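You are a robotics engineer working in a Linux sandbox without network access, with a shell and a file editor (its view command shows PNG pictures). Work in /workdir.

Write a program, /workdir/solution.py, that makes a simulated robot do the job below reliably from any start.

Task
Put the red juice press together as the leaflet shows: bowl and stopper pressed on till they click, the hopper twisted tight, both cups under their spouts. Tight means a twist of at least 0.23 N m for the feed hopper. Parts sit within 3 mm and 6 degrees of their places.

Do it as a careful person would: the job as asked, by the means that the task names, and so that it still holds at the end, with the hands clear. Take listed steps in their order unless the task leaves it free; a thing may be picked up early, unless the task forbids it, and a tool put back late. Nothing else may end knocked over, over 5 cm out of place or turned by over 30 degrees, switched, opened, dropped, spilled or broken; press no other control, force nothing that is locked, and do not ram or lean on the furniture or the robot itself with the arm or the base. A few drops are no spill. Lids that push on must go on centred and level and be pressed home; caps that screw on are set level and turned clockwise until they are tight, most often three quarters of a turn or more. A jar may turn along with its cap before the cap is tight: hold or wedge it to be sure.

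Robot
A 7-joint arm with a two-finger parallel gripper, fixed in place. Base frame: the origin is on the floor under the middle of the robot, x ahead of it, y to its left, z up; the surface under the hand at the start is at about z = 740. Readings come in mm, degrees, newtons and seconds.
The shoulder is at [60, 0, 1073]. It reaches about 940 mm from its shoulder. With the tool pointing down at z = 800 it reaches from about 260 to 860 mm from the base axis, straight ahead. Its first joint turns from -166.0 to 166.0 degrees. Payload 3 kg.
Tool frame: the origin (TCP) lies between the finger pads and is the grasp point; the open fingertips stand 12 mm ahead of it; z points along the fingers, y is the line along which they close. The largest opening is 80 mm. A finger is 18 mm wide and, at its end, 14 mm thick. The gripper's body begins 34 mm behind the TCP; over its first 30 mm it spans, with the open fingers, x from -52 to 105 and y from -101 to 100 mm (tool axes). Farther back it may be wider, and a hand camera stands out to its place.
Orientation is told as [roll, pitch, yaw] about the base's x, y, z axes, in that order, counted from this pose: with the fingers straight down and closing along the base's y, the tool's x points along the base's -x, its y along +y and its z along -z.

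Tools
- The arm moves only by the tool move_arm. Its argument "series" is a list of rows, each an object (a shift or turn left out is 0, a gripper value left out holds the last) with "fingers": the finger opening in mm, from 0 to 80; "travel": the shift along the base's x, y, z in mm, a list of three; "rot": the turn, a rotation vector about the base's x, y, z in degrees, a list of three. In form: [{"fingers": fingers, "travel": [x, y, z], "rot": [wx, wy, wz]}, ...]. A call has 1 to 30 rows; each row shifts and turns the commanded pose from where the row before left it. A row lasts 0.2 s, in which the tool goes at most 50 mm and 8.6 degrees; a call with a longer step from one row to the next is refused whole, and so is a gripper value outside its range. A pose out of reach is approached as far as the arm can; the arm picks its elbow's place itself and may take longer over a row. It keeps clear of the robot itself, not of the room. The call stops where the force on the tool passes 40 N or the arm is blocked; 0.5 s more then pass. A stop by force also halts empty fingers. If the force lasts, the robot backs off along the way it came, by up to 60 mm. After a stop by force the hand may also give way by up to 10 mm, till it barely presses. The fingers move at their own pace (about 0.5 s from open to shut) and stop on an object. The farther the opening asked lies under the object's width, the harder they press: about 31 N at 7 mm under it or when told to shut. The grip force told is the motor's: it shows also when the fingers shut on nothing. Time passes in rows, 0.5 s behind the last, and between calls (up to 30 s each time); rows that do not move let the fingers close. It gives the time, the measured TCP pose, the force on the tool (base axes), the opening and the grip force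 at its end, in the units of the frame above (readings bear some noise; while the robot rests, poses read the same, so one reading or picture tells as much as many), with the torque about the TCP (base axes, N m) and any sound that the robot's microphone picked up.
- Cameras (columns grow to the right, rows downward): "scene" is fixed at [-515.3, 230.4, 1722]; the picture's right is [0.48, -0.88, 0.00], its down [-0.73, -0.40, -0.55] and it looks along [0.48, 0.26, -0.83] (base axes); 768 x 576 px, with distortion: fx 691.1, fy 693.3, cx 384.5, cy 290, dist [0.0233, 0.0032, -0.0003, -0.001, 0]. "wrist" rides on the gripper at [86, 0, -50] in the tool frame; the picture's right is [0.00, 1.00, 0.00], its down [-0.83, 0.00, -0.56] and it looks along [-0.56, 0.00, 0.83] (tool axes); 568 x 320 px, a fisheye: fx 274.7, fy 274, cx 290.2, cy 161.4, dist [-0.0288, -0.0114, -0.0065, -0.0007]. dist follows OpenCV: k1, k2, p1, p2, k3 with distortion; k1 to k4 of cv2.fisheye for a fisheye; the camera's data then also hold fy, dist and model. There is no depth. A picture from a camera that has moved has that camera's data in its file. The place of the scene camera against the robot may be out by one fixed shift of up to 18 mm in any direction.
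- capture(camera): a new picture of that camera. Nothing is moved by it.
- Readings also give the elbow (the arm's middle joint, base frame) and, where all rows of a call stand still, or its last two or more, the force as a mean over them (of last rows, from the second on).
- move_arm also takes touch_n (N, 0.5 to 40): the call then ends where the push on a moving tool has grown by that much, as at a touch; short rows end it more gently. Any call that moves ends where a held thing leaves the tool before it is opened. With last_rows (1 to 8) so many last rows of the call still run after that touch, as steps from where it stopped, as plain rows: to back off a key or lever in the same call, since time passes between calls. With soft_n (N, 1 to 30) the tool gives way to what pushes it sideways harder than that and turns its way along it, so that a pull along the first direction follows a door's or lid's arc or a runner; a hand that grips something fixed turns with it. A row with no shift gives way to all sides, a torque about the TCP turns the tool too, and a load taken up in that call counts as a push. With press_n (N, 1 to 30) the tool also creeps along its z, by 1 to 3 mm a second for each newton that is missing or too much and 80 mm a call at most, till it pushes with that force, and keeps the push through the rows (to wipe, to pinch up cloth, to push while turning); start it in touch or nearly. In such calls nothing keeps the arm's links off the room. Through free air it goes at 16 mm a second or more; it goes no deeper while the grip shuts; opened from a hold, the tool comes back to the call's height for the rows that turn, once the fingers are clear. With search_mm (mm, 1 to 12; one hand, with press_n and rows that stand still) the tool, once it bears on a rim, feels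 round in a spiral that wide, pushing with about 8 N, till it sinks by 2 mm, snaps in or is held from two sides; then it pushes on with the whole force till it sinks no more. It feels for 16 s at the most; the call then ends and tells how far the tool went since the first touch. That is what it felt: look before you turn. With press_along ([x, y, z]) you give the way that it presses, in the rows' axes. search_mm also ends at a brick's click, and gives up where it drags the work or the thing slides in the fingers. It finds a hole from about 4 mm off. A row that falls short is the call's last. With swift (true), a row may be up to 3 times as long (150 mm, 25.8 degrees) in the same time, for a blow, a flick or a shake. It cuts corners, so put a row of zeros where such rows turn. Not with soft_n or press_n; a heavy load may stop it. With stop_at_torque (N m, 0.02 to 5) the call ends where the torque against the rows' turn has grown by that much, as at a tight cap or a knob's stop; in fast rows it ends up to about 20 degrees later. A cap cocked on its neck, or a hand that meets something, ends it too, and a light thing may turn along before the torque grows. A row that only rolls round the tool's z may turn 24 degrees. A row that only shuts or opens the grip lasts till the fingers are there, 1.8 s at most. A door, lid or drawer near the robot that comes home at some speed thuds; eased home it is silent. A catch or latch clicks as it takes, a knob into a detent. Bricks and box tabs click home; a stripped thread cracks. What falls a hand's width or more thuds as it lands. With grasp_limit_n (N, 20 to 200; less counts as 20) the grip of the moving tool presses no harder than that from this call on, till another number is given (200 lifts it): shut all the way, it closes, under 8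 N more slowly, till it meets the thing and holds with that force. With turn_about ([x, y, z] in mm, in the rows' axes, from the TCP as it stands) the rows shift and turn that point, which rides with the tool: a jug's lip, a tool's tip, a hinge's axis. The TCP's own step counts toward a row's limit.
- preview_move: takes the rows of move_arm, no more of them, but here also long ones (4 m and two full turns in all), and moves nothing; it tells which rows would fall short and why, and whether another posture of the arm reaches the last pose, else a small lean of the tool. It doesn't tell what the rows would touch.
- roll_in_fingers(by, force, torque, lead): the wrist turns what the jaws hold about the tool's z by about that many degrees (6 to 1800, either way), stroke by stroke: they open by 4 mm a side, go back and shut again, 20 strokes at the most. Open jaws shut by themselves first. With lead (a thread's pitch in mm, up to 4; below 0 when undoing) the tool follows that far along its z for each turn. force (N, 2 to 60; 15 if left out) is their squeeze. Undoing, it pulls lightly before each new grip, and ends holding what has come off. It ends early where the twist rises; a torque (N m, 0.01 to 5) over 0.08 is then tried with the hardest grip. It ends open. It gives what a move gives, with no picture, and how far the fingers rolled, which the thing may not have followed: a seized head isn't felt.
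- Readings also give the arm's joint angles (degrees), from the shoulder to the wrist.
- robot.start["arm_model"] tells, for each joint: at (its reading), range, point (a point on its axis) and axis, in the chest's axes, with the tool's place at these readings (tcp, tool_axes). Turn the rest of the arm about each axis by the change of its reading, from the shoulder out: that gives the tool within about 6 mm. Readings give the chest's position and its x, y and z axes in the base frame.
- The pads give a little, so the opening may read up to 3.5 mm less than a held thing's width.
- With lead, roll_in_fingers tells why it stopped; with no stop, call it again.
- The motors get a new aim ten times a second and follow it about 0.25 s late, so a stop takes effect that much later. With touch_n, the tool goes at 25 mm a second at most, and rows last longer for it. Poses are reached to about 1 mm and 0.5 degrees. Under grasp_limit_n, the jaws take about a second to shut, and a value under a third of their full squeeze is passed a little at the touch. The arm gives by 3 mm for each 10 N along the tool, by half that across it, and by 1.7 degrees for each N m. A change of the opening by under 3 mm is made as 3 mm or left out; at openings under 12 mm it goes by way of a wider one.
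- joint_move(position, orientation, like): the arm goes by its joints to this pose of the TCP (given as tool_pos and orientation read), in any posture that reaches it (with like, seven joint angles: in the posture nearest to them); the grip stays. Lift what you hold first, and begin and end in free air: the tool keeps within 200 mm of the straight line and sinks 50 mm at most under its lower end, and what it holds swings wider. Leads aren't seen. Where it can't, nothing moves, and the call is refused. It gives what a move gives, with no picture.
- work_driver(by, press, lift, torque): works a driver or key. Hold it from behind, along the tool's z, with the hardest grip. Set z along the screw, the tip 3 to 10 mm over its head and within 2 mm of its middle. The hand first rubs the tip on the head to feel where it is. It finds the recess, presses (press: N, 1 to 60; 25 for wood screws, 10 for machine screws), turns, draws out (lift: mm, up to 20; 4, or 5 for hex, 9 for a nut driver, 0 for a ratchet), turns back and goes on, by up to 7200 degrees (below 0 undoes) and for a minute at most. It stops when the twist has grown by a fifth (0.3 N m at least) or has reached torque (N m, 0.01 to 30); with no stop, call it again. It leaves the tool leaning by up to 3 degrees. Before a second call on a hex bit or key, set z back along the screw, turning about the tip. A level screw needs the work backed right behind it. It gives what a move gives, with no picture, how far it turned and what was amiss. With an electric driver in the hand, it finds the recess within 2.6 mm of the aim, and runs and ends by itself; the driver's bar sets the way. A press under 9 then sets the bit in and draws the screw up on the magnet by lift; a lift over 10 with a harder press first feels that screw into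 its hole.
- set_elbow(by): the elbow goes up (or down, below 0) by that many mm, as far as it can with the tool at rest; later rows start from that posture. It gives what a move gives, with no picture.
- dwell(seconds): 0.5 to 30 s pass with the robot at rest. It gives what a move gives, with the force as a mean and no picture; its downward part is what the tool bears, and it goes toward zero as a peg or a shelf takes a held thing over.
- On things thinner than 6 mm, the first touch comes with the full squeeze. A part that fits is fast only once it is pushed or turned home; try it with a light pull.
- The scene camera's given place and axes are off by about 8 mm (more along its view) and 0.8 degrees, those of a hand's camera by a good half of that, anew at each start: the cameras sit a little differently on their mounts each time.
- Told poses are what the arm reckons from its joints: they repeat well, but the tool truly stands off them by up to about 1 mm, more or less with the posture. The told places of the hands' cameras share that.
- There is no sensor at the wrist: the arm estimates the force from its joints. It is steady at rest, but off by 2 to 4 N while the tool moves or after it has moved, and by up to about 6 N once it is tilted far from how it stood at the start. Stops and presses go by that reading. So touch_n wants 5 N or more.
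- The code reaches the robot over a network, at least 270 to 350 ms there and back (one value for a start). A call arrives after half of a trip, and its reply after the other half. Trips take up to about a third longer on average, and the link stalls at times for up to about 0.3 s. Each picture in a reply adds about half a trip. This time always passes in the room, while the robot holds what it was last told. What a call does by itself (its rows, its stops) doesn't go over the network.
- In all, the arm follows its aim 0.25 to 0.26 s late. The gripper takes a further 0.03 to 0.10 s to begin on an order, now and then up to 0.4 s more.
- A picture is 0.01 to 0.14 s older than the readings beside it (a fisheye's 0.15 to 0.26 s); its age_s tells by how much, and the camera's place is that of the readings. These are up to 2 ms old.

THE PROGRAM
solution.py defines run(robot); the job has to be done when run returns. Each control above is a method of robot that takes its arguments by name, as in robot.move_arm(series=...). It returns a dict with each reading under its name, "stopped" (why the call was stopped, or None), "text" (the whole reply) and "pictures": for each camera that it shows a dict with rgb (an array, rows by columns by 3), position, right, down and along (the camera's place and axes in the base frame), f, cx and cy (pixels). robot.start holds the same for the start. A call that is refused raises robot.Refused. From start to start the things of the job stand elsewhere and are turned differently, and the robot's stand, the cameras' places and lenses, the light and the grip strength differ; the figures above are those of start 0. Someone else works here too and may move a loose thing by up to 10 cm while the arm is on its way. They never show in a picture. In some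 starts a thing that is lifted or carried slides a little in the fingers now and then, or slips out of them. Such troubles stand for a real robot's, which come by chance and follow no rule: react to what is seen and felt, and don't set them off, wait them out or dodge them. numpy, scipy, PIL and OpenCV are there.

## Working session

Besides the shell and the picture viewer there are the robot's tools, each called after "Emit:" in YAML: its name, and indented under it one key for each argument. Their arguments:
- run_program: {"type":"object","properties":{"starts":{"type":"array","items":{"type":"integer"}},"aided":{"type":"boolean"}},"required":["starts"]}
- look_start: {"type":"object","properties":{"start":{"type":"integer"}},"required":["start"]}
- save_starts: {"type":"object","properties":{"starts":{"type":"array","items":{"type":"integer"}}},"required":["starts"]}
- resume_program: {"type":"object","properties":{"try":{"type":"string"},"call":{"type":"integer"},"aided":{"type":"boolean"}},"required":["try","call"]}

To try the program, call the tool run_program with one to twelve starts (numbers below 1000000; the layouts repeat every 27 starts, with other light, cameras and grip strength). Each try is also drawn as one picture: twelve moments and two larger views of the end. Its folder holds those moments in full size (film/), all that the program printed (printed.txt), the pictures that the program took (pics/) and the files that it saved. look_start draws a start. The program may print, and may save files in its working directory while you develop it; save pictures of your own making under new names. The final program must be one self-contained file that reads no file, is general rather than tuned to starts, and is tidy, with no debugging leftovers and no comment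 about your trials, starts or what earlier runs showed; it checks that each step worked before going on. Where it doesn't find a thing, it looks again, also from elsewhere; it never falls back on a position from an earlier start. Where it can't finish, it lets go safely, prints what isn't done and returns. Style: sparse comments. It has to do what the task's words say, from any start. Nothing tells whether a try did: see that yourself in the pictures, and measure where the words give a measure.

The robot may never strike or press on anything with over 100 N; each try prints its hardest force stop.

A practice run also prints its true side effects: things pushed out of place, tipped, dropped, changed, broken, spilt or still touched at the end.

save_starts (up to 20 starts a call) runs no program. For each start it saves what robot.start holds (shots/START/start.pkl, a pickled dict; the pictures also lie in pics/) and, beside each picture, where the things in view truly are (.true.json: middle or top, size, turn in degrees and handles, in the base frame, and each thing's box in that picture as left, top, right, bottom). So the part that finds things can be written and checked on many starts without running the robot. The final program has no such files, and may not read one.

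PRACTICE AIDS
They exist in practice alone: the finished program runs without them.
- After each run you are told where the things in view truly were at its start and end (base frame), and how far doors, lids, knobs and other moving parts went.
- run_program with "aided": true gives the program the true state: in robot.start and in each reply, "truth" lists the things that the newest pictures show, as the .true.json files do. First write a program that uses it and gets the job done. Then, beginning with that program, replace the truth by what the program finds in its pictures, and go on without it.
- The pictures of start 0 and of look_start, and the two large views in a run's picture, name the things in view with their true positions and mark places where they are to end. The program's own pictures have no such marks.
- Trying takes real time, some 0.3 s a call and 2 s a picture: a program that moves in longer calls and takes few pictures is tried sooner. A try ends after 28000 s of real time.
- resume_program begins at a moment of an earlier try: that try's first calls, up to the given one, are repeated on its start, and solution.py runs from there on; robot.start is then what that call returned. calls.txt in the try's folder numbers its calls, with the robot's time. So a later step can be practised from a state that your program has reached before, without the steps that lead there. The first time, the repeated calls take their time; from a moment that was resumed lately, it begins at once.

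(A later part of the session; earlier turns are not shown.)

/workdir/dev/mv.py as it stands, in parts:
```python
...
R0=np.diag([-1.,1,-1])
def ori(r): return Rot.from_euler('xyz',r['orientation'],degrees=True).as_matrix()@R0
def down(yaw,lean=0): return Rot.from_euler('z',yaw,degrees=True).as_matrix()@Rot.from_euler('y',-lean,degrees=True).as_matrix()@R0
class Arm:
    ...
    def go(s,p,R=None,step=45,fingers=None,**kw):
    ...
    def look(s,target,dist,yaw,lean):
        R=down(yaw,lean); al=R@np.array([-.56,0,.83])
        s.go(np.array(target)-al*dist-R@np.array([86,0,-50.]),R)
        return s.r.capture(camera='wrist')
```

View /workdir/dev/a.png

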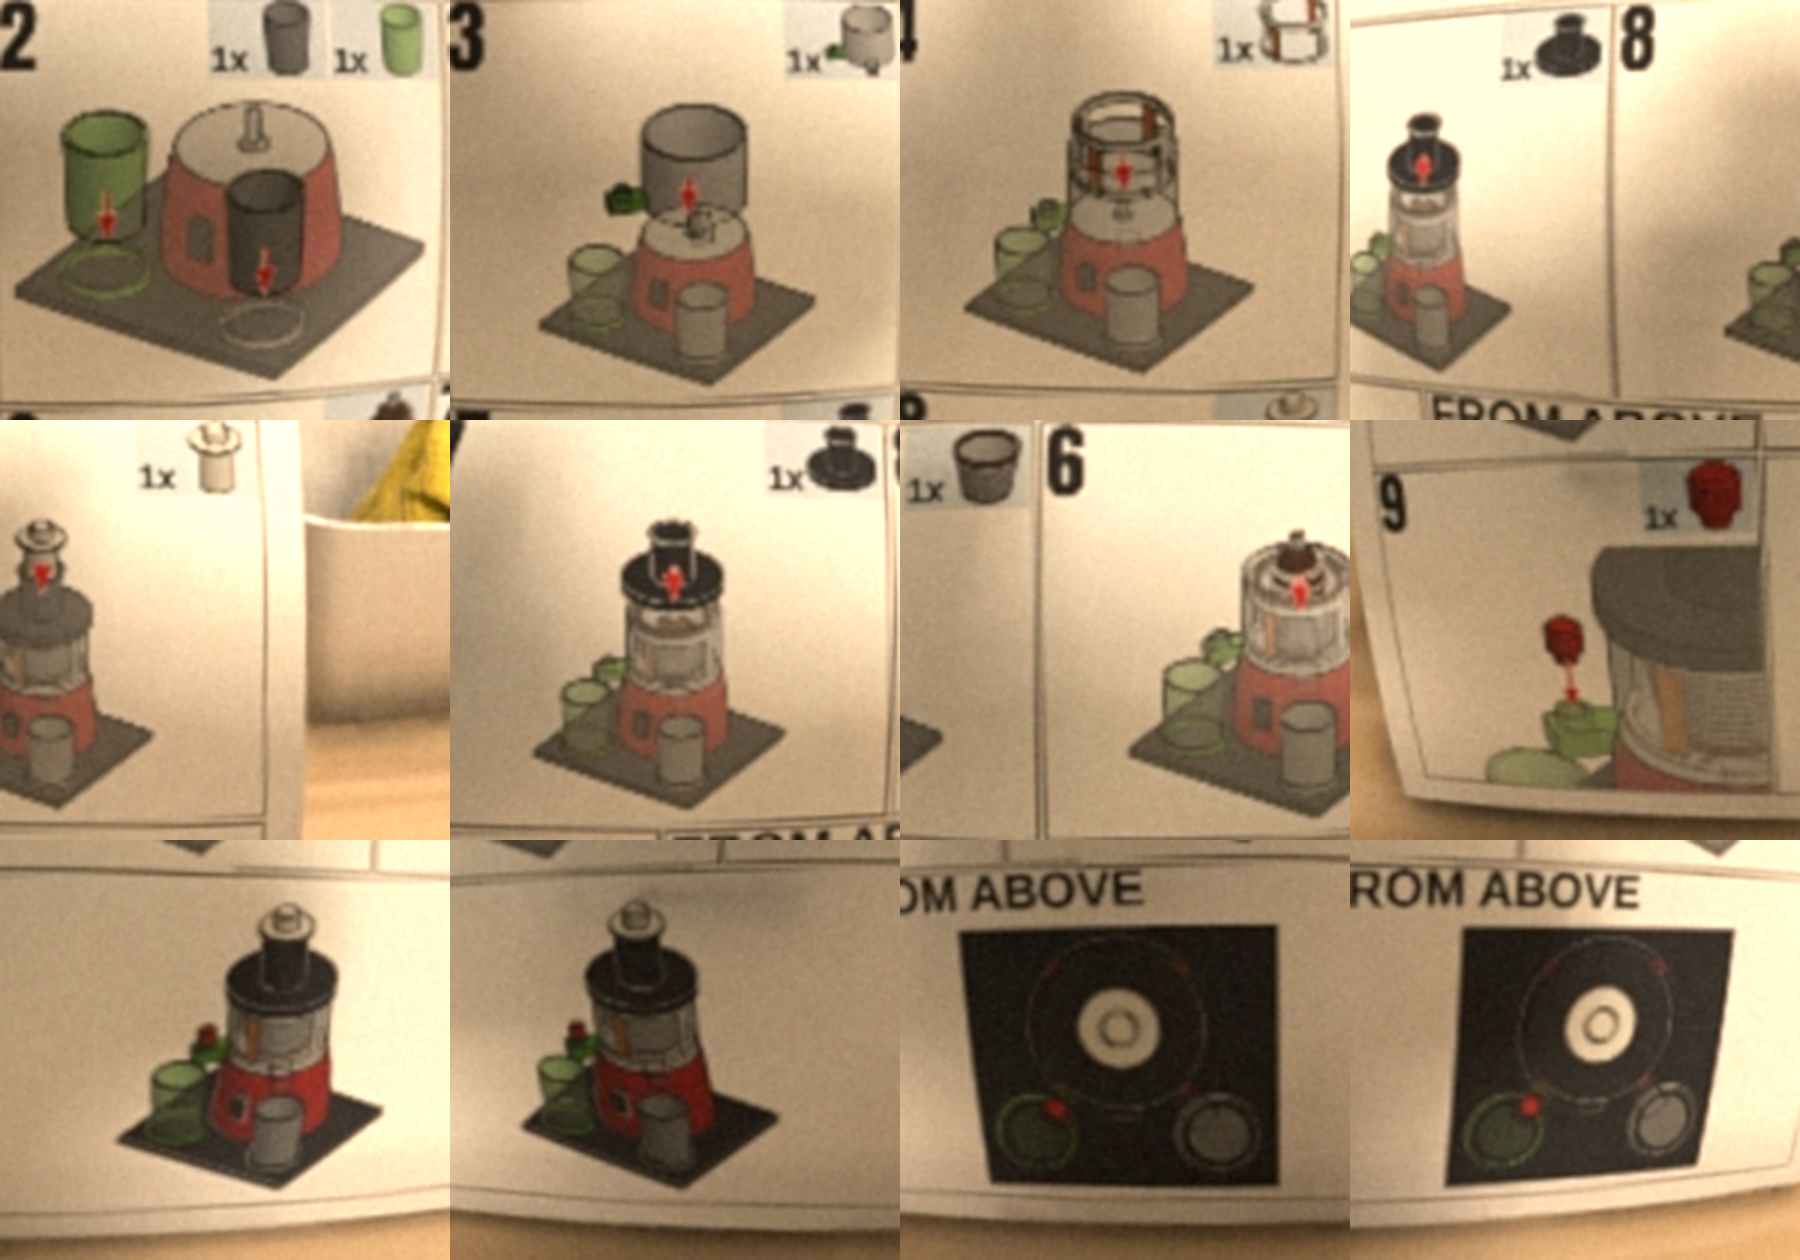

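Emit:
run_program:
  starts: [0]
  aided: true

```text
start 0: the program ran to its end; ended at 101 s after 91 calls; force stops 0; side effects: none; picture: runs/005_start0/film.png
truly, at the start (base frame, mm): juicer motor middle [65.0, 488.0, 804.0], turned 0.0 degrees; juice cup middle [-143.0, 318.0, 784.0], turned -90.0 degrees; pulp cup middle [472.0, 318.0, 784.0], turned 161.0 degrees; wiper cage middle [-259.0, 378.0, 782.0], turned 67.0 degrees; strainer basket middle [460.0, 453.0, 785.0], turned -175.0 degrees; auger middle [308.0, 397.0, 784.0], turned 94.0 degrees; pusher middle [273.0, 516.0, 788.0], turned -91.0 degrees; juicing bowl middle [-344.0, 583.0, 789.0], turned 87.0 degrees; feed hopper middle [457.0, 620.0, 785.0], turned -53.0 degrees; spout stopper middle [-109.0, 535.0, 759.0], turned 116.0 degrees; white draining board middle [374.0, 447.0, 744.0], turned -2.0 degrees
truly, at the end (base frame, mm): juicer motor middle [65.0, 488.0, 804.0], turned 0.0 degrees; juice cup middle [-143.0, 318.0, 784.0], turned -90.0 degrees; wiper cage middle [-259.0, 378.0, 782.0], turned 67.0 degrees; juicing bowl middle [-344.0, 583.0, 789.0], turned 87.0 degrees; feed hopper middle [457.0, 620.0, 785.0], turned -53.0 degrees; spout stopper middle [-109.0, 535.0, 759.0], turned 116.0 degrees; teal draining board middle [-252.0, 472.0, 744.0], turned -4.0 degrees; juicer leaflet middle [-114.0, 779.0, 873.0], turned -4.0 degrees
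825.2] -> [ 34.6 469.5 925.7] [-0.2, -15.4, 112.5] None [55.6, 20.6, 41.6, 117.8, 163.7, -32.7, -186.2]
go [-115.9  574.1  812.5] -> [ 32.6 470.2 925.3] [-0.2, -15.4, 112.6] None [56.0, 20.7, 41.6, 117.6, 163.3, -32.7, -185.6]
go [-106.3  519.7  823.8] -> [-107.2  519.9  824.1] [-0.1, -19.6, 99.7] None [99.0, 35.2, 18.4, 108.1, 140.2, -23.5, -132.4]
go [-107.2  519.9 1000. ] -> [-106.   518.8  933.7] [0.0, -20.3, 99.9] None [101.9, 24.0, 11.0, 104.8, 164.4, -32.5, -157.0]
go [-136.   298.8 1000. ] -> [-108.2  499.2  937.6] [-0.3, -19.4, 101.0] None [101.6, 21.4, 12.2, 108.2, 164.1, -32.7, -156.6]
go [-136.   298.8  891.7] -> [-114.6  447.9  924.4] [-0.5, -15.2, 103.3] None [101.0, 18.2, 15.5, 115.8, 164.4, -32.7, -155.9]
go [-155.4  352.   887.5] -> [-114.7  446.6  923. ] [-0.5, -15.2, 103.3] None [101.1, 18.3, 15.5, 116.0, 164.2, -32.5, -155.6]
go [-114.7  446.6 1000. ] -> [-113.7  445.5  930.4] [-0.3, -15.7, 103.2] None [100.4, 17.1, 16.1, 116.5, 164.7, -32.6, -156.0]
go [-248.8  360.3 1000. ] -> [-117.2  443.2  931.4] [-0.3, -15.6, 103.7] None [100.6, 16.9, 16.4, 116.6, 164.6, -32.8, -156.0]
go [-248.8  360.3  889.7] -> [-124.9  437.4  926.8] [-0.5, -15.1, 104.8] None [101.5, 17.3, 16.9, 116.9, 163.9, -32.7, -155.2]
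go [-277.1  409.3  885.5] -> [-126.6  436.4  926. ] [-0.4, -15.1, 104.7] None [101.8, 17.4, 16.9, 117.0, 163.8, -32.6, -154.7]
go [-231.   329.5  876.2] -> [-186.3  375.8  897.4] [-0.1, -17.6, 113.6] None [104.1, 15.6, 28.1, 127.0, 149.8, -25.1, -137.4]
go [-203.8  368.3  876.2] -> [-204.7  367.8  876.4] [0.0, -20.0, 170.2] None [64.1, 38.2, 68.6, 125.1, 136.4, -30.6, -190.8]
go [-204.7  367.8 1000. ] -> [-204.   366.7  926. ] [-0.2, -20.6, 169.9] None [62.0, 29.4, 67.6, 122.1, 156.8, -32.6, -208.6]
go [-328.2  555.6 1000. ] -> [-210.   374.6  929.7] [-0.5, -20.2, 167.5] None [66.3, 27.5, 63.0, 120.0, 160.0, -32.7, -208.8]
go [-328.2  555.6  913.3] -> [-215.5  382.2  927.8] [-0.4, -19.5, 165.0] None [71.8, 26.5, 57.1, 117.8, 162.4, -32.7, -208.2]
go [-361.4  613.1  912.4] -> [-217.1  384.2  926.2] [-0.4, -19.5, 164.5] None [72.7, 26.7, 56.5, 117.5, 161.9, -32.5, -207.2]
go [-307.9  520.5  895. ] -> [-272.   465.9  906.5] [-0.3, -20.2, 137.3] None [106.0, 32.5, 24.6, 98.1, 163.4, -32.8, -180.0]
go [-292.1  573.8  905.9] -> [-272.   468.5  905.5] [-0.3, -20.2, 137.8] None [105.5, 33.1, 25.0, 97.5, 163.2, -33.0, -180.6]
go [-353.2  531.1  905.9] -> [-275.5  470.7  903.8] [-0.2, -20.1, 135.3] None [107.6, 33.4, 23.4, 96.6, 162.6, -33.1, -177.0]
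```

```bash
cd /workdir; cat runs/005_start0/printed.txt | head -60; cat > dev/sheet.py <<'E'
import cv2,sys,glob,numpy as np
def sheet(files,out,cols=3,scale=1,rot=True):
    ims=[]
    for x in files:
        im=cv2.imread(x)
        if rot and 'wrist' in x: im=im[::-1,::-1].copy()
        im=cv2.resize(im,(568,320)) if im.shape[0]!=320 and any('wrist' in f for f in files) else im
        if scale!=1: im=cv2.resize(im,None,fx=scale,fy=scale,interpolation=cv2.INTER_CUBIC)
        cv2.putText(im,x.split('/')[-1][:-4],(5,15),0,0.5,(255,255,255),1); ims.append(im)
    while len(ims)%cols: ims.append(ims[0]*0)
    cv2.imwrite(out,np.vstack([np.hstack(ims[i:i+cols]) for i in range(0,len(ims),cols)]))
if __name__=='__main__':
    f=sorted(glob.glob(sys.argv[1]+'/pics/*wrist.png'))[int(sys.argv[2]):int(sys.argv[3])]
    sheet(f,sys.argv[4] if len(sys.argv)>4 else 'dev/a.png')
E
python3 dev/sheet.py runs/005_start0 1 13 dev/a.png; python3 dev/sheet.py runs/005_start0 13 25 dev/b.png
```

```text
go [ 334.   398.6 1000. ] -> [ 333.4  398.5 1000.1] [0.0, 0.0, 0.0] None [54.7, -5.7, 0.8, 136.5, 0.1, 49.2, 55.5]
go [ 443.9  604.4 1000. ] -> [ 444.1  604.  1000.1] [0.1, 0.1, 50.2] None [52.8, 34.0, 6.3, 80.4, -3.7, 65.9, 9.3]
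go [443.9 604.4 892.7] -> [444.1 604.9 893.8] [0.1, -0.2, 49.9] None [54.4, 40.8, 4.0, 85.2, -3.1, 54.0, 9.4]
go [480.3 647.7 888.5] -> [463.6 628.  890.1] [-0.2, 15.8, 49.9] None [55.5, 70.0, 4.1, 30.8, -2.0, 95.0, 7.7]
go [465.3 573.1 883.8] -> [464.  572.4 883.8] [-0.1, -14.9, 100.1] None [35.3, 36.8, 20.1, 100.4, -1.1, 34.7, -48.6]
go [401.  620.  879.2] -> [400.4 620.5 878.9] [0.2, -19.9, -0.2] None [84.4, 39.9, -23.6, 97.0, -5.4, 37.5, 71.2]
go [ 400.4  620.5 1000. ] -> [ 400.4  620.3 1000. ] [0.2, -19.8, -0.1] None [87.0, 29.9, -26.7, 94.2, -6.3, 49.9, 68.3]
go [ 446.9  437.4 1000. ] -> [446.6 438.2 999.6] [0.1, 0.0, 50.3] None [65.6, 11.0, -17.8, 116.0, 4.3, 53.6, -4.7]
go [446.9 437.4 892.7] -> [447.4 437.3 892.9] [-0.2, -0.1, 49.6] None [66.4, 21.2, -18.2, 119.8, 9.7, 40.2, -7.7]
go [483.3 480.7 888.5] -> [483.1 480.7 889.1] [0.1, 30.1, 50.1] None [58.9, 49.3, -15.2, 69.9, 9.4, 92.3, -6.5]
go [404.  453.  879.2] -> [403.5 452.9 879.2] [0.2, -20.2, -0.3] None [97.2, 23.3, -41.6, 131.5, -5.8, 20.1, 65.0]
go [ 403.5  452.9 1000. ] -> [403.5 452.7 999.7] [0.0, -20.1, 0.0] None [105.2, 6.2, -50.1, 128.4, -19.4, 37.7, 70.2]
go [ 454.3  307.8 1000. ] -> [ 454.3  308.  1000.7] [0.4, -0.1, 30.0] None [99.8, -6.4, -61.4, 133.2, -6.8, 49.9, 12.9]
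go [454.3 307.8 891.7] -> [455.3 307.  891.2] [-0.2, 0.2, 29.8] None [94.1, 16.3, -54.8, 136.3, 22.4, 36.5, -7.9]
go [503.3 336.1 887.5] -> [502.8 336.8 888.4] [0.2, 29.7, 30.4] None [71.8, 40.4, -42.6, 97.7, 25.8, 84.0, -11.2]
go [423.5 290.  878.2] -> [423.7 289.5 877.3] [-0.3, -20.0, 29.9] None [92.4, 9.2, -45.7, 154.3, 31.9, 0.3, -13.5]
go [ 423.7  289.5 1000. ] -> [ 424.7  289.8 1000. ] [-0.3, -19.8, 29.9] None [158.6, 30.7, -115.3, 150.4, 46.6, 31.3, -23.1]
go [ 294.9  381.4 1000. ] -> [294.1 381.1 999.8] [0.0, 0.1, 49.9] None [161.2, 42.0, -107.1, 139.8, 45.4, 64.0, -25.3]
go [294.9 381.4 891.7] -> [294.7 381.3 892.7] [0.3, -0.1, 50.0] None [147.4, 37.0, -85.2, 143.3, 54.3, 47.9, -29.5]
go [331.3 424.7 887.5] -> [331.6 425.3 886.7] [-0.3, 30.1, 50.1] None [112.5, 47.5, -64.9, 109.0, 38.5, 86.6, -21.7]
go [266.9 348.  873. ] -> [267.6 348.3 873.3] [0.2, -25.3, 49.8] None [155.3, 24.1, -77.2, 154.8, 105.1, 10.1, -69.5]
go [ 267.6  348.3 1000. ] -> [266.8 348.3 999.6] [0.2, -25.2, 49.9] None [102.5, -8.4, -33.2, 136.4, 154.0, -28.8, -141.0]
go [ 262.8  498.3 1000. ] -> [266.4 370.8 999.4] [-0.3, -21.3, 51.3] None [137.1, -3.2, -69.5, 128.9, 163.1, -32.7, -151.4]
go [262.8 498.3 895.7] -> [265.8 376.5 993.3] [-0.1, -20.9, 52.1] None [162.7, -4.0, -94.3, 128.2, 161.9, -32.5, -150.8]
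go [291.1 547.3 891.5] -> [265.5 376.6 992.2] [0.1, -20.5, 52.0] None [164.6, -5.1, -95.8, 128.1, 160.5, -33.0, -149.4]
go [292.2 463.4 882.2] -> [266.5 379.1 986.4] [-0.2, -20.9, 55.5] None [163.7, -8.9, -92.8, 129.1, 153.4, -32.6, -145.9]
go [ 266.5  379.1 1000. ] -> [ 266.9  379.8 1000.8] [0.0, -21.6, 55.4] None [152.6, -4.7, -85.0, 127.5, 163.5, -32.6, -156.2]
go [ 266.9  379.8 1000. ] -> [ 266.5  379.3 1000. ] [0.1, -21.6, 55.3] None [152.0, -4.7, -84.4, 127.8, 163.4, -32.4, -156.1]
go [  61.8  462.9 1000. ] -> [265.4 380.2 999.7] [0.1, -21.6, 55.4] None [153.3, -4.6, -85.5, 127.7, 163.6, -32.4, -156.1]
go [ 61.8 462.9 982.6] -> [259.7 382.9 998.9] [-0.4, -21.4, 56.5] None [156.5, -4.3, -87.7, 127.7, 163.3, -32.6, -155.9]
go [ 68.  534.  983.4] -> [258.2 383.1 998.8] [-0.4, -21.4, 56.5] None [156.2, -4.2, -87.3, 127.7, 163.5, -32.6, -155.9]
go [ 57.2 410.6 954.5] -> [ 56.7 410.4 953.6] [0.1, -24.9, 85.2] None [154.6, -3.4, -56.8, 137.7, 157.9, -21.1, -148.9]
go [  3.5 448.4 961.9] -> [ 20.9 436.1 958.5] [0.5, -21.7, 54.1] None [141.4, 11.3, -37.6, 124.8, 162.4, -33.1, -115.3]
go [116.6 438.5 961.9] -> [102.6 437.4 961.5] [-0.3, -20.8, 119.2] None [12.5, 21.2, 74.7, 124.8, 164.0, -32.6, -203.9]
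go [ 102.6  437.4 1000. ] -> [102.9 437.4 962.6] [-0.3, -20.8, 119.0] None [12.3, 21.2, 74.9, 124.8, 164.1, -32.8, -203.9]
go [-110.3  542.5 1000. ] -> [ 93.8 440.6 964.8] [-0.8, -20.3, 118.2] None [15.0, 19.8, 73.8, 124.5, 163.8, -32.8, -200.9]
go [-110.3  542.5  825.2] -> [ 34.6 469.5 925.7] [-0.2, -15.4, 112.5] None [55.6, 20.6, 41.6, 117.8, 163.7, -32.7, -186.2]
go [-115.9  574.1  812.5] -> [ 32.6 470.2 925.3] [-0.2, -15.4, 112.6] None [56.0, 20.7, 41.6, 117.6, 163.3, -32.7, -185.6]
go [-106.3  519.7  823.8] -> [-107.2  519.9  824.1] [-0.1, -19.6, 99.7] None [99.0, 35.2, 18.4, 108.1, 140.2, -23.5, -132.4]
go [-107.2  519.9 1000. ] -> [-106.   518.8  933.7] [0.0, -20.3, 99.9] None [101.9, 24.0, 11.0, 104.8, 164.4, -32.5, -157.0]
go [-136.   298.8 1000. ] -> [-108.2  499.2  937.6] [-0.3, -19.4, 101.0] None [101.6, 21.4, 12.2, 108.2, 164.1, -32.7, -156.6]
go [-136.   298.8  891.7] -> [-114.6  447.9  924.4] [-0.5, -15.2, 103.3] None [101.0, 18.2, 15.5, 115.8, 164.4, -32.7, -155.9]
go [-155.4  352.   887.5] -> [-114.7  446.6  923. ] [-0.5, -15.2, 103.3] None [101.1, 18.3, 15.5, 116.0, 164.2, -32.5, -155.6]
go [-114.7  446.6 1000. ] -> [-113.7  445.5  930.4] [-0.3, -15.7, 103.2] None [100.4, 17.1, 16.1, 116.5, 164.7, -32.6, -156.0]
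go [-248.8  360.3 1000. ] -> [-117.2  443.2  931.4] [-0.3, -15.6, 103.7] None [100.6, 16.9, 16.4, 116.6, 164.6, -32.8, -156.0]
go [-248.8  360.3  889.7] -> [-124.9  437.4  926.8] [-0.5, -15.1, 104.8] None [101.5, 17.3, 16.9, 116.9, 163.9, -32.7, -155.2]
go [-277.1  409.3  885.5] -> [-126.6  436.4  926. ] [-0.4, -15.1, 104.7] None [101.8, 17.4, 16.9, 117.0, 163.8, -32.6, -154.7]
go [-231.   329.5  876.2] -> [-186.3  375.8  897.4] [-0.1, -17.6, 113.6] None [104.1, 15.6, 28.1, 127.0, 149.8, -25.1, -137.4]
go [-203.8  368.3  876.2] -> [-204.7  367.8  876.4] [0.0, -20.0, 170.2] None [64.1, 38.2, 68.6, 125.1, 136.4, -30.6, -190.8]
go [-204.7  367.8 1000. ] -> [-204.   366.7  926. ] [-0.2, -20.6, 169.9] None [62.0, 29.4, 67.6, 122.1, 156.8, -32.6, -208.6]
go [-328.2  555.6 1000. ] -> [-210.   374.6  929.7] [-0.5, -20.2, 167.5] None [66.3, 27.5, 63.0, 120.0, 160.0, -32.7, -208.8]
go [-328.2  555.6  913.3] -> [-215.5  382.2  927.8] [-0.4, -19.5, 165.0] None [71.8, 26.5, 57.1, 117.8, 162.4, -32.7, -208.2]
go [-361.4  613.1  912.4] -> [-217.1  384.2  926.2] [-0.4, -19.5, 164.5] None [72.7, 26.7, 56.5, 117.5, 161.9, -32.5, -207.2]
go [-307.9  520.5  895. ] -> [-272.   465.9  906.5] [-0.3, -20.2, 137.3] None [106.0, 32.5, 24.6, 98.1, 163.4, -32.8, -180.0]
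go [-292.1  573.8  905.9] -> [-272.   468.5  905.5] [-0.3, -20.2, 137.8] None [105.5, 33.1, 25.0, 97.5, 163.2, -33.0, -180.6]
go [-353.2  531.1  905.9] -> [-275.5  470.7  903.8] [-0.2, -20.1, 135.3] None [107.6, 33.4, 23.4, 96.6, 162.6, -33.1, -177.0]
```

View /workdir/dev/a.png

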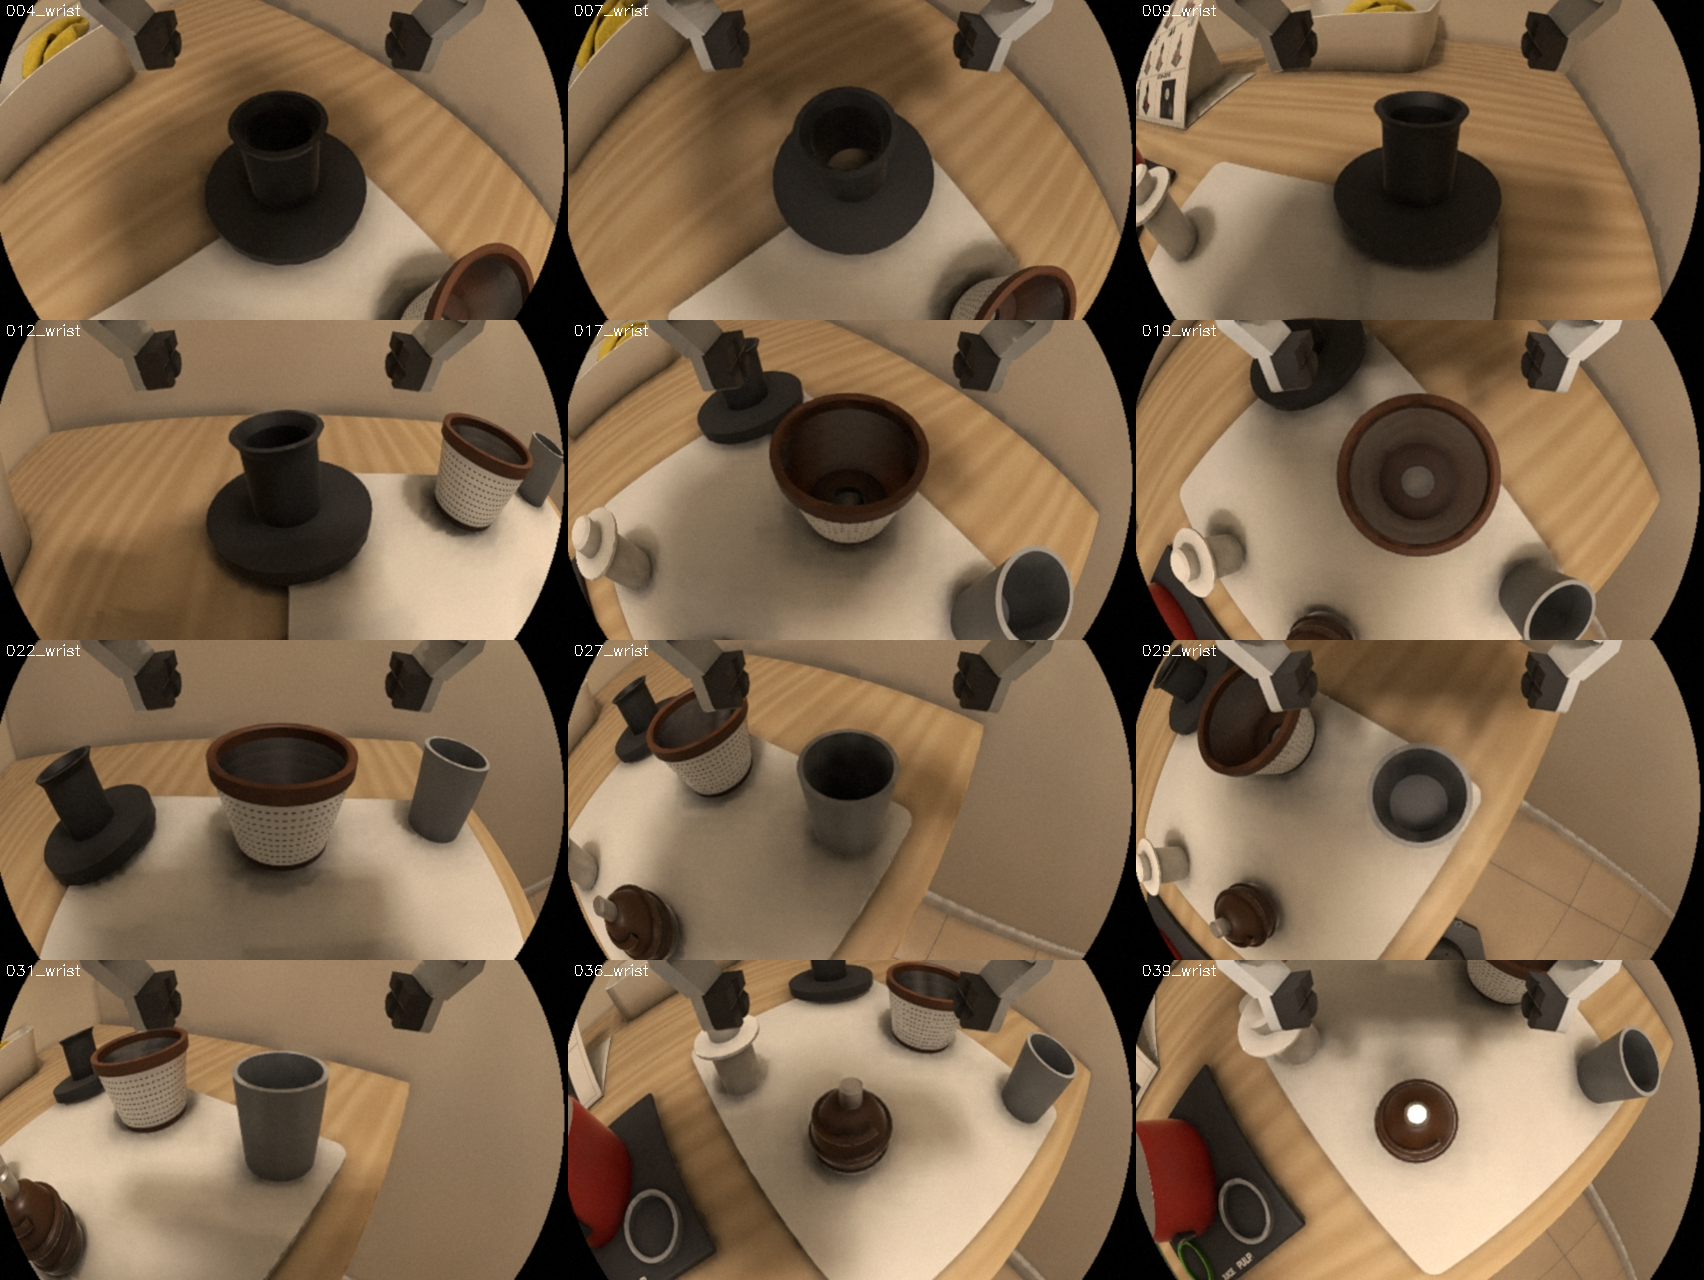

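View /workdir/dev/b.png

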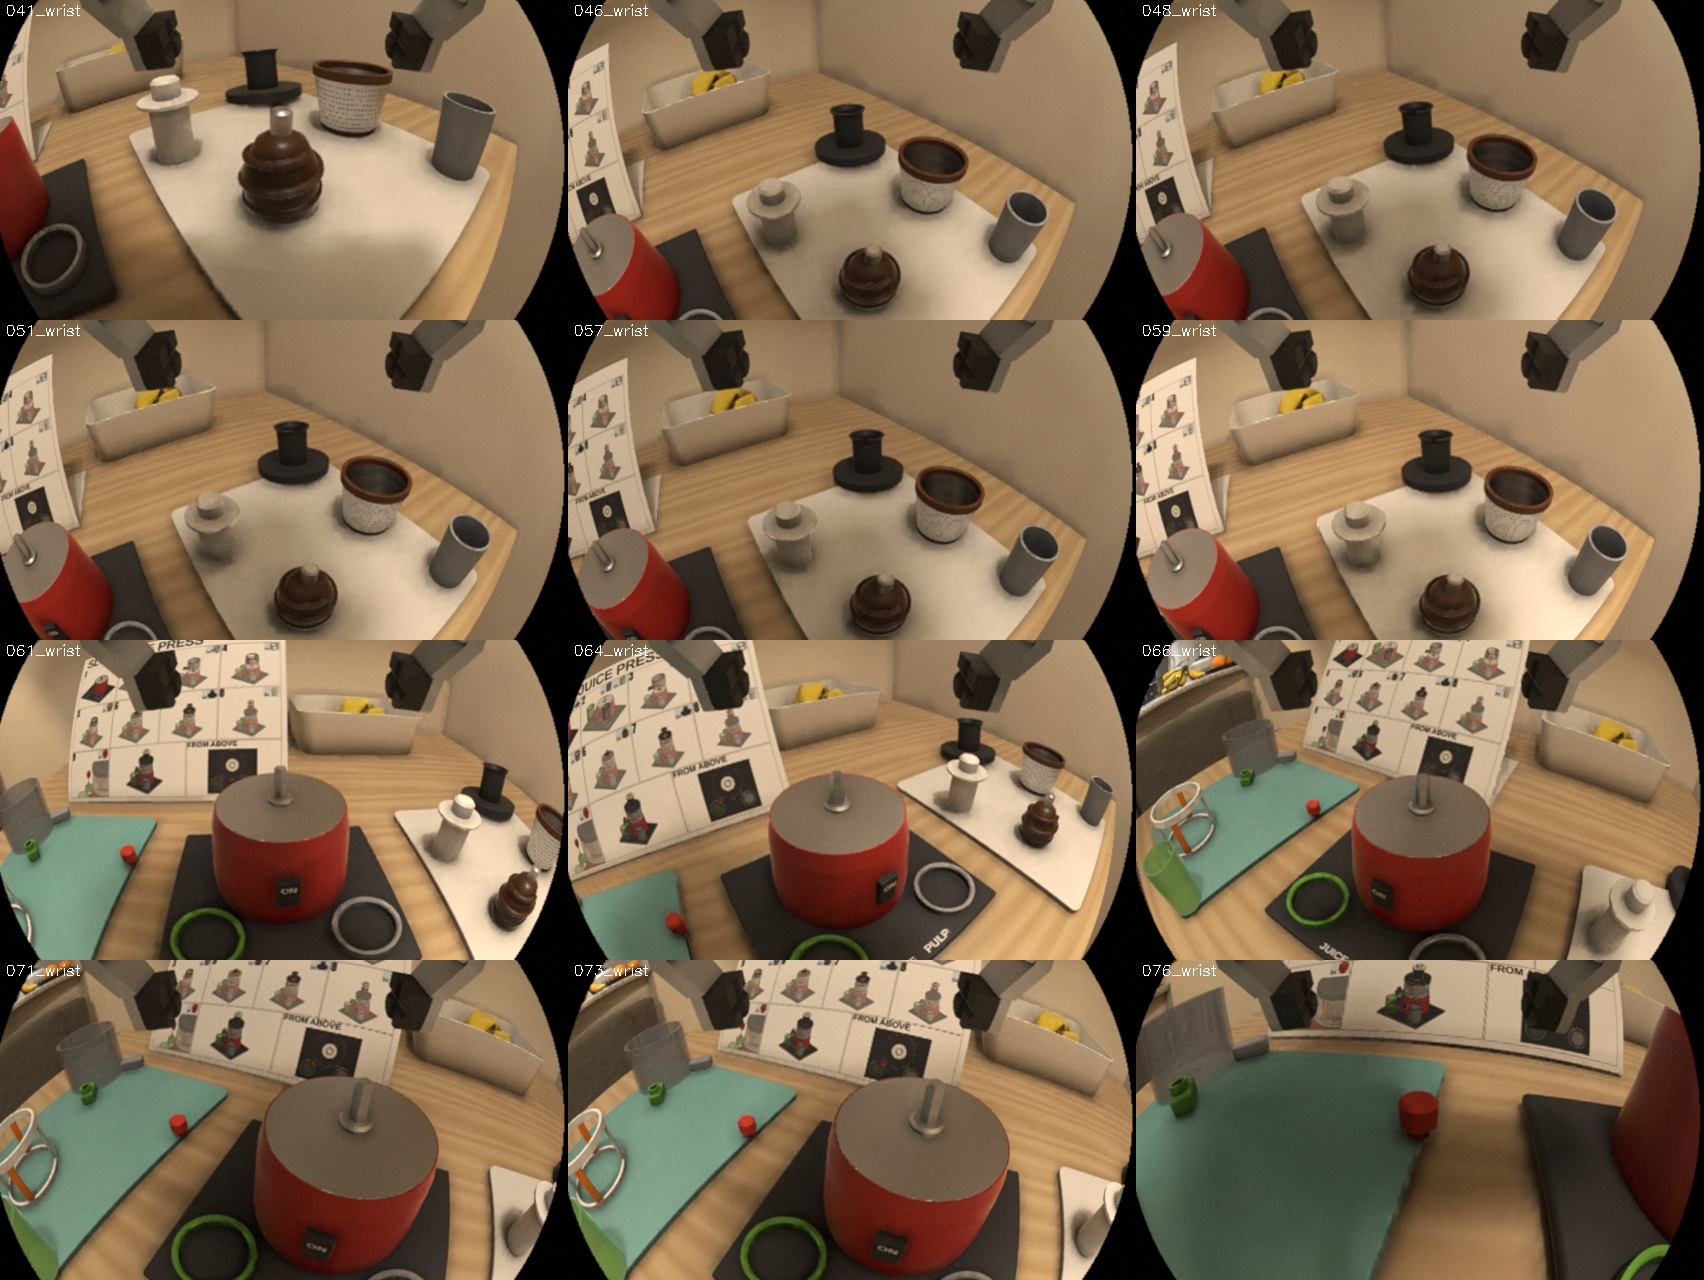

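```bash
cd /workdir && cat >> dev/mv.py <<'E'

class Kin:
    def __init__(s,start):
        m=start['arm_model']; s.at=np.array(m['at']); s.lim=np.array(m['range'])
        c=np.array(start['chest position']); A=np.array(start['chest axes']).T
        s.pt=np.array(m['point'])@A.T+c; s.ax=np.array(m['axis'])@A.T; s.ax/=np.linalg.norm(s.ax,axis=1)[:,None]
        s.tcp=A@np.array(m['tcp'])+c; s.T=A@np.array(m['tool_axes']).T
    def fk(s,q):
        Rs=Rot.from_rotvec(s.ax*np.radians(q-s.at)[:,None]).as_matrix()
        R=np.eye(3); t=np.zeros(3); P=[];X=[]
        for i in range(7):
            P.append(R@s.pt[i]+t); X.append(R@s.ax[i])
            t=t+R@(s.pt[i]-Rs[i]@s.pt[i]); R=R@Rs[i]
        return R@s.tcp+t,R@s.T,np.array(P),np.array(X)
    def ik(s,p,R,q=None):
        az=np.degrees(np.arctan2(p[1],p[0]-60)); yaw=np.degrees(np.arctan2(R[0,1]*-1,R[1,1]))
        j7=(az-yaw+45+180)%360-180-45
        q=np.array([az,20,0,110,0,50,j7]) if q is None else np.array(q,float)
        for it in range(60):
            t,M,P,X=s.fk(q)
            e=np.r_[(p-t)/300,Rot.from_matrix(R@M.T).as_rotvec()]
            J=np.vstack([np.cross(X,t-P).T/300,X.T])
            Ji=J.T@np.linalg.inv(J@J.T+1e-4*np.eye(6))
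            g=np.zeros(7); g[2]=-np.radians(q[2])*0.5; g[4]=-np.radians(q[4])*0.1
            d=Ji@e+(np.eye(7)-Ji@J)@g*(it<45)
            d*=min(1,0.3/(np.abs(d).max()+1e-9))
            q=np.clip(q+np.degrees(d),s.lim[:,0]+2,s.lim[:,1]-2)
        return q,np.linalg.norm(e)*300
def euler(R): return list(Rot.from_matrix(R@R0.T).as_euler('xyz',degrees=True))
def jm(a,kin,p,R):
    q,e=kin.ik(np.array(p,float),R)
    try: a.last=a.r.joint_move(position=list(map(float,p)),orientation=euler(R),like=list(q))
    except a.r.Refused as x: print('refused',x); return
    a.p=np.array(a.last['tool_pos']); a.R=ori(a.last)
    print('jm',np.round(p,1),q.round(),round(e,1),'->',a.p,a.last['orientation'],a.last['stopped'],a.last['joint angles'],a.last['time'])
E
cat > solution.py <<'E'
import sys,time,os
sys.path.insert(0,'/workdir/dev')
from mv import *
def run(robot):
    T={t['name']:np.array(t['centre']) for t in robot.start['truth']}
    a=Arm(robot); kin=Kin(robot.start)
    def views(p,yaws,dist=190):
        for i,(y,l) in enumerate(yaws):
            R=down(y,l); al=R@np.array([-.56,0,.83])
            tcp=np.array(p)-al*dist-R@np.array([86,0,-50.])
            a.go([a.p[0],a.p[1],960]); jm(a,kin,[tcp[0],tcp[1],max(960,tcp[2])],R)
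            a.look(p,dist,y,l)
    views(T['pusher'],[(60,0),(60,-30),(130,25)],160)
    views([65,500,830],[(85,0),(85,-30),(5,0),(175,0)],240)
    print(a.last['text'])
    robot.capture(camera='scene')
    views(T['spout stopper'],[(100,0),(100,-30),(100,30)],130)
    views(T['juice cup'],[(110,0),(110,-30),(170,20)],170)
    views(T['wiper cage'],[(120,0),(120,-30),(120,20),(190,20)],170)
    views(T['juicing bowl'],[(120,0),(120,-25),(120,25),(180,10),(80,10),(150,35)],200)
    robot.capture(camera='scene')
E
```

```text
(no output)
```

Emit:
run_program:
  starts: [0]
  aided: true

```text
start 0: the program ran to its end; ended at 134 s after 94 calls; force stops 0; side effects: none; picture: runs/006_start0/film.png
truly, at the start (base frame, mm): juicer motor middle [65.0, 488.0, 804.0], turned 0.0 degrees; juice cup middle [-143.0, 318.0, 784.0], turned -90.0 degrees; pulp cup middle [472.0, 318.0, 784.0], turned 161.0 degrees; wiper cage middle [-259.0, 378.0, 782.0], turned 67.0 degrees; strainer basket middle [460.0, 453.0, 785.0], turned -175.0 degrees; auger middle [308.0, 397.0, 784.0], turned 94.0 degrees; pusher middle [273.0, 516.0, 788.0], turned -91.0 degrees; juicing bowl middle [-344.0, 583.0, 789.0], turned 87.0 degrees; feed hopper middle [457.0, 620.0, 785.0], turned -53.0 degrees; spout stopper middle [-109.0, 535.0, 759.0], turned 116.0 degrees; white draining board middle [374.0, 447.0, 744.0], turned -2.0 degrees
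truly, at the end (base frame, mm): juicer motor middle [65.0, 488.0, 804.0], turned 0.0 degrees; juice cup middle [-143.0, 318.0, 784.0], turned -90.0 degrees; wiper cage middle [-259.0, 378.0, 782.0], turned 67.0 degrees; strainer basket middle [460.0, 453.0, 785.0], turned -175.0 degrees; pusher middle [273.0, 516.0, 788.0], turned -91.0 degrees; juicing bowl middle [-344.0, 583.0, 789.0], turned 87.0 degrees; feed hopper middle [457.0, 620.0, 785.0], turned -53.0 degrees; teal draining board middle [-252.0, 472.0, 744.0], turned -4.0 degrees; juicer leaflet middle [-114.0, 779.0, 873.0], turned -4.0 degrees
[-239.8  343.4  960. ] -> [-239.5  343.2  891.1] [-0.3, -19.8, 120.2] None [36.5, 48.6, 86.8, 149.1, -91.7, 45.6, 72.4]
refused it found no way there; nothing moved
go [-219.8  384.9  864.5] -> [-219.5  385.2  863.2] [-0.1, -20.3, -169.7] None [33.4, 66.4, 78.4, 140.5, -73.3, 46.0, -26.0]
go [-219.5  385.2  960. ] -> [-219.7  385.2  961.4] [-0.2, -20.2, -169.9] None [27.0, 65.5, 94.3, 140.9, -61.3, 55.5, -28.1]
jm [-331.   560.5  960. ] [125.  30.   0.  93.   0.  57.   5.] 0.0 -> [-331.9  560.7  959.8] [-0.2, 0.1, 120.0] None [122.5, 29.9, 3.0, 93.0, -2.0, 57.3, 6.1] 103.5
go [-331.   560.5  905. ] -> [-329.8  560.7  905.4] [0.3, 0.1, 120.1] None [121.6, 33.9, 3.7, 95.0, -2.3, 51.2, 6.0]
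go [-329.8  560.7  960. ] -> [-330.5  560.2  959.6] [0.3, 0.1, 120.1] None [120.9, 29.7, 4.6, 93.4, -2.4, 57.0, 6.1]
refused it found no way there; nothing moved
go [-356.7  605.   905.1] -> [-352.   598.5  914.1] [-0.1, 20.5, 120.0] None [122.8, 68.9, 4.4, 29.0, -2.5, 102.5, 5.0]
go [-352.   598.5  960. ] -> [-350.4  595.7  937.4] [0.0, 20.6, 120.0] None [123.2, 66.9, 3.0, 29.3, -1.1, 104.4, 4.8]
jm [-307.7  520.1  960. ] [126.  15.  -1. 125.  -7.  15.  12.] 0.0 -> [-307.4  520.   960.1] [-0.2, -25.0, 119.9] None [124.0, 15.3, 0.7, 125.2, -9.5, 14.8, 13.5] 113.5
go [-307.7  520.1  883.1] -> [-308.5  520.1  882.7] [0.3, -25.1, 120.1] None [124.8, 24.9, -0.8, 125.0, -12.4, 5.2, 16.0]
go [-308.5  520.1  960. ] -> [-307.8  519.8  959.5] [0.3, -25.0, 120.1] None [121.2, 15.4, 3.5, 125.3, -9.9, 14.5, 13.4]
jm [-298.3  583.   960. ] [119.  28.   1.  98.  11.  50. -67.] 0.0 -> [-298.5  583.1  960.2] [0.3, -10.0, -180.0] None [115.3, 27.7, 5.2, 98.0, 8.3, 49.9, -65.4] 119.2
go [-298.3  583.   898.7] -> [-298.2  582.7  898.7] [-0.3, -10.3, 180.0] None [114.5, 32.6, 6.3, 100.2, 8.0, 42.3, -66.0]
go [-298.2  582.7  960. ] -> [-298.1  582.3  959.9] [-0.3, -10.2, -179.9] None [115.5, 27.3, 5.1, 98.8, 8.5, 48.9, -65.5]
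refused it found no way there; nothing moved
go [-351.9  537.9  898.7] -> [-351.5  538.5  898.4] [0.2, -9.9, 79.8] None [128.1, 31.0, 0.5, 102.9, -11.8, 39.9, 57.3]
go [-351.5  538.5  960. ] -> [-351.9  538.5  960.4] [-0.1, -9.7, 80.0] None [120.9, 26.1, 8.8, 101.0, -15.2, 47.7, 58.4]
jm [-267.9  539.1  960. ] [119.  15.   5. 124.  58.  17. -80.] 0.0 -> [-268.   539.2  960. ] [0.1, -35.1, 149.9] None [114.6, 15.0, 8.7, 124.4, 56.5, 16.0, -79.2] 131.4
go [-267.9  539.1  869.1] -> [-268.1  539.1  868.5] [0.1, -35.1, 149.9] None [109.6, 27.3, 15.9, 119.8, 74.5, 8.9, -100.0]
```

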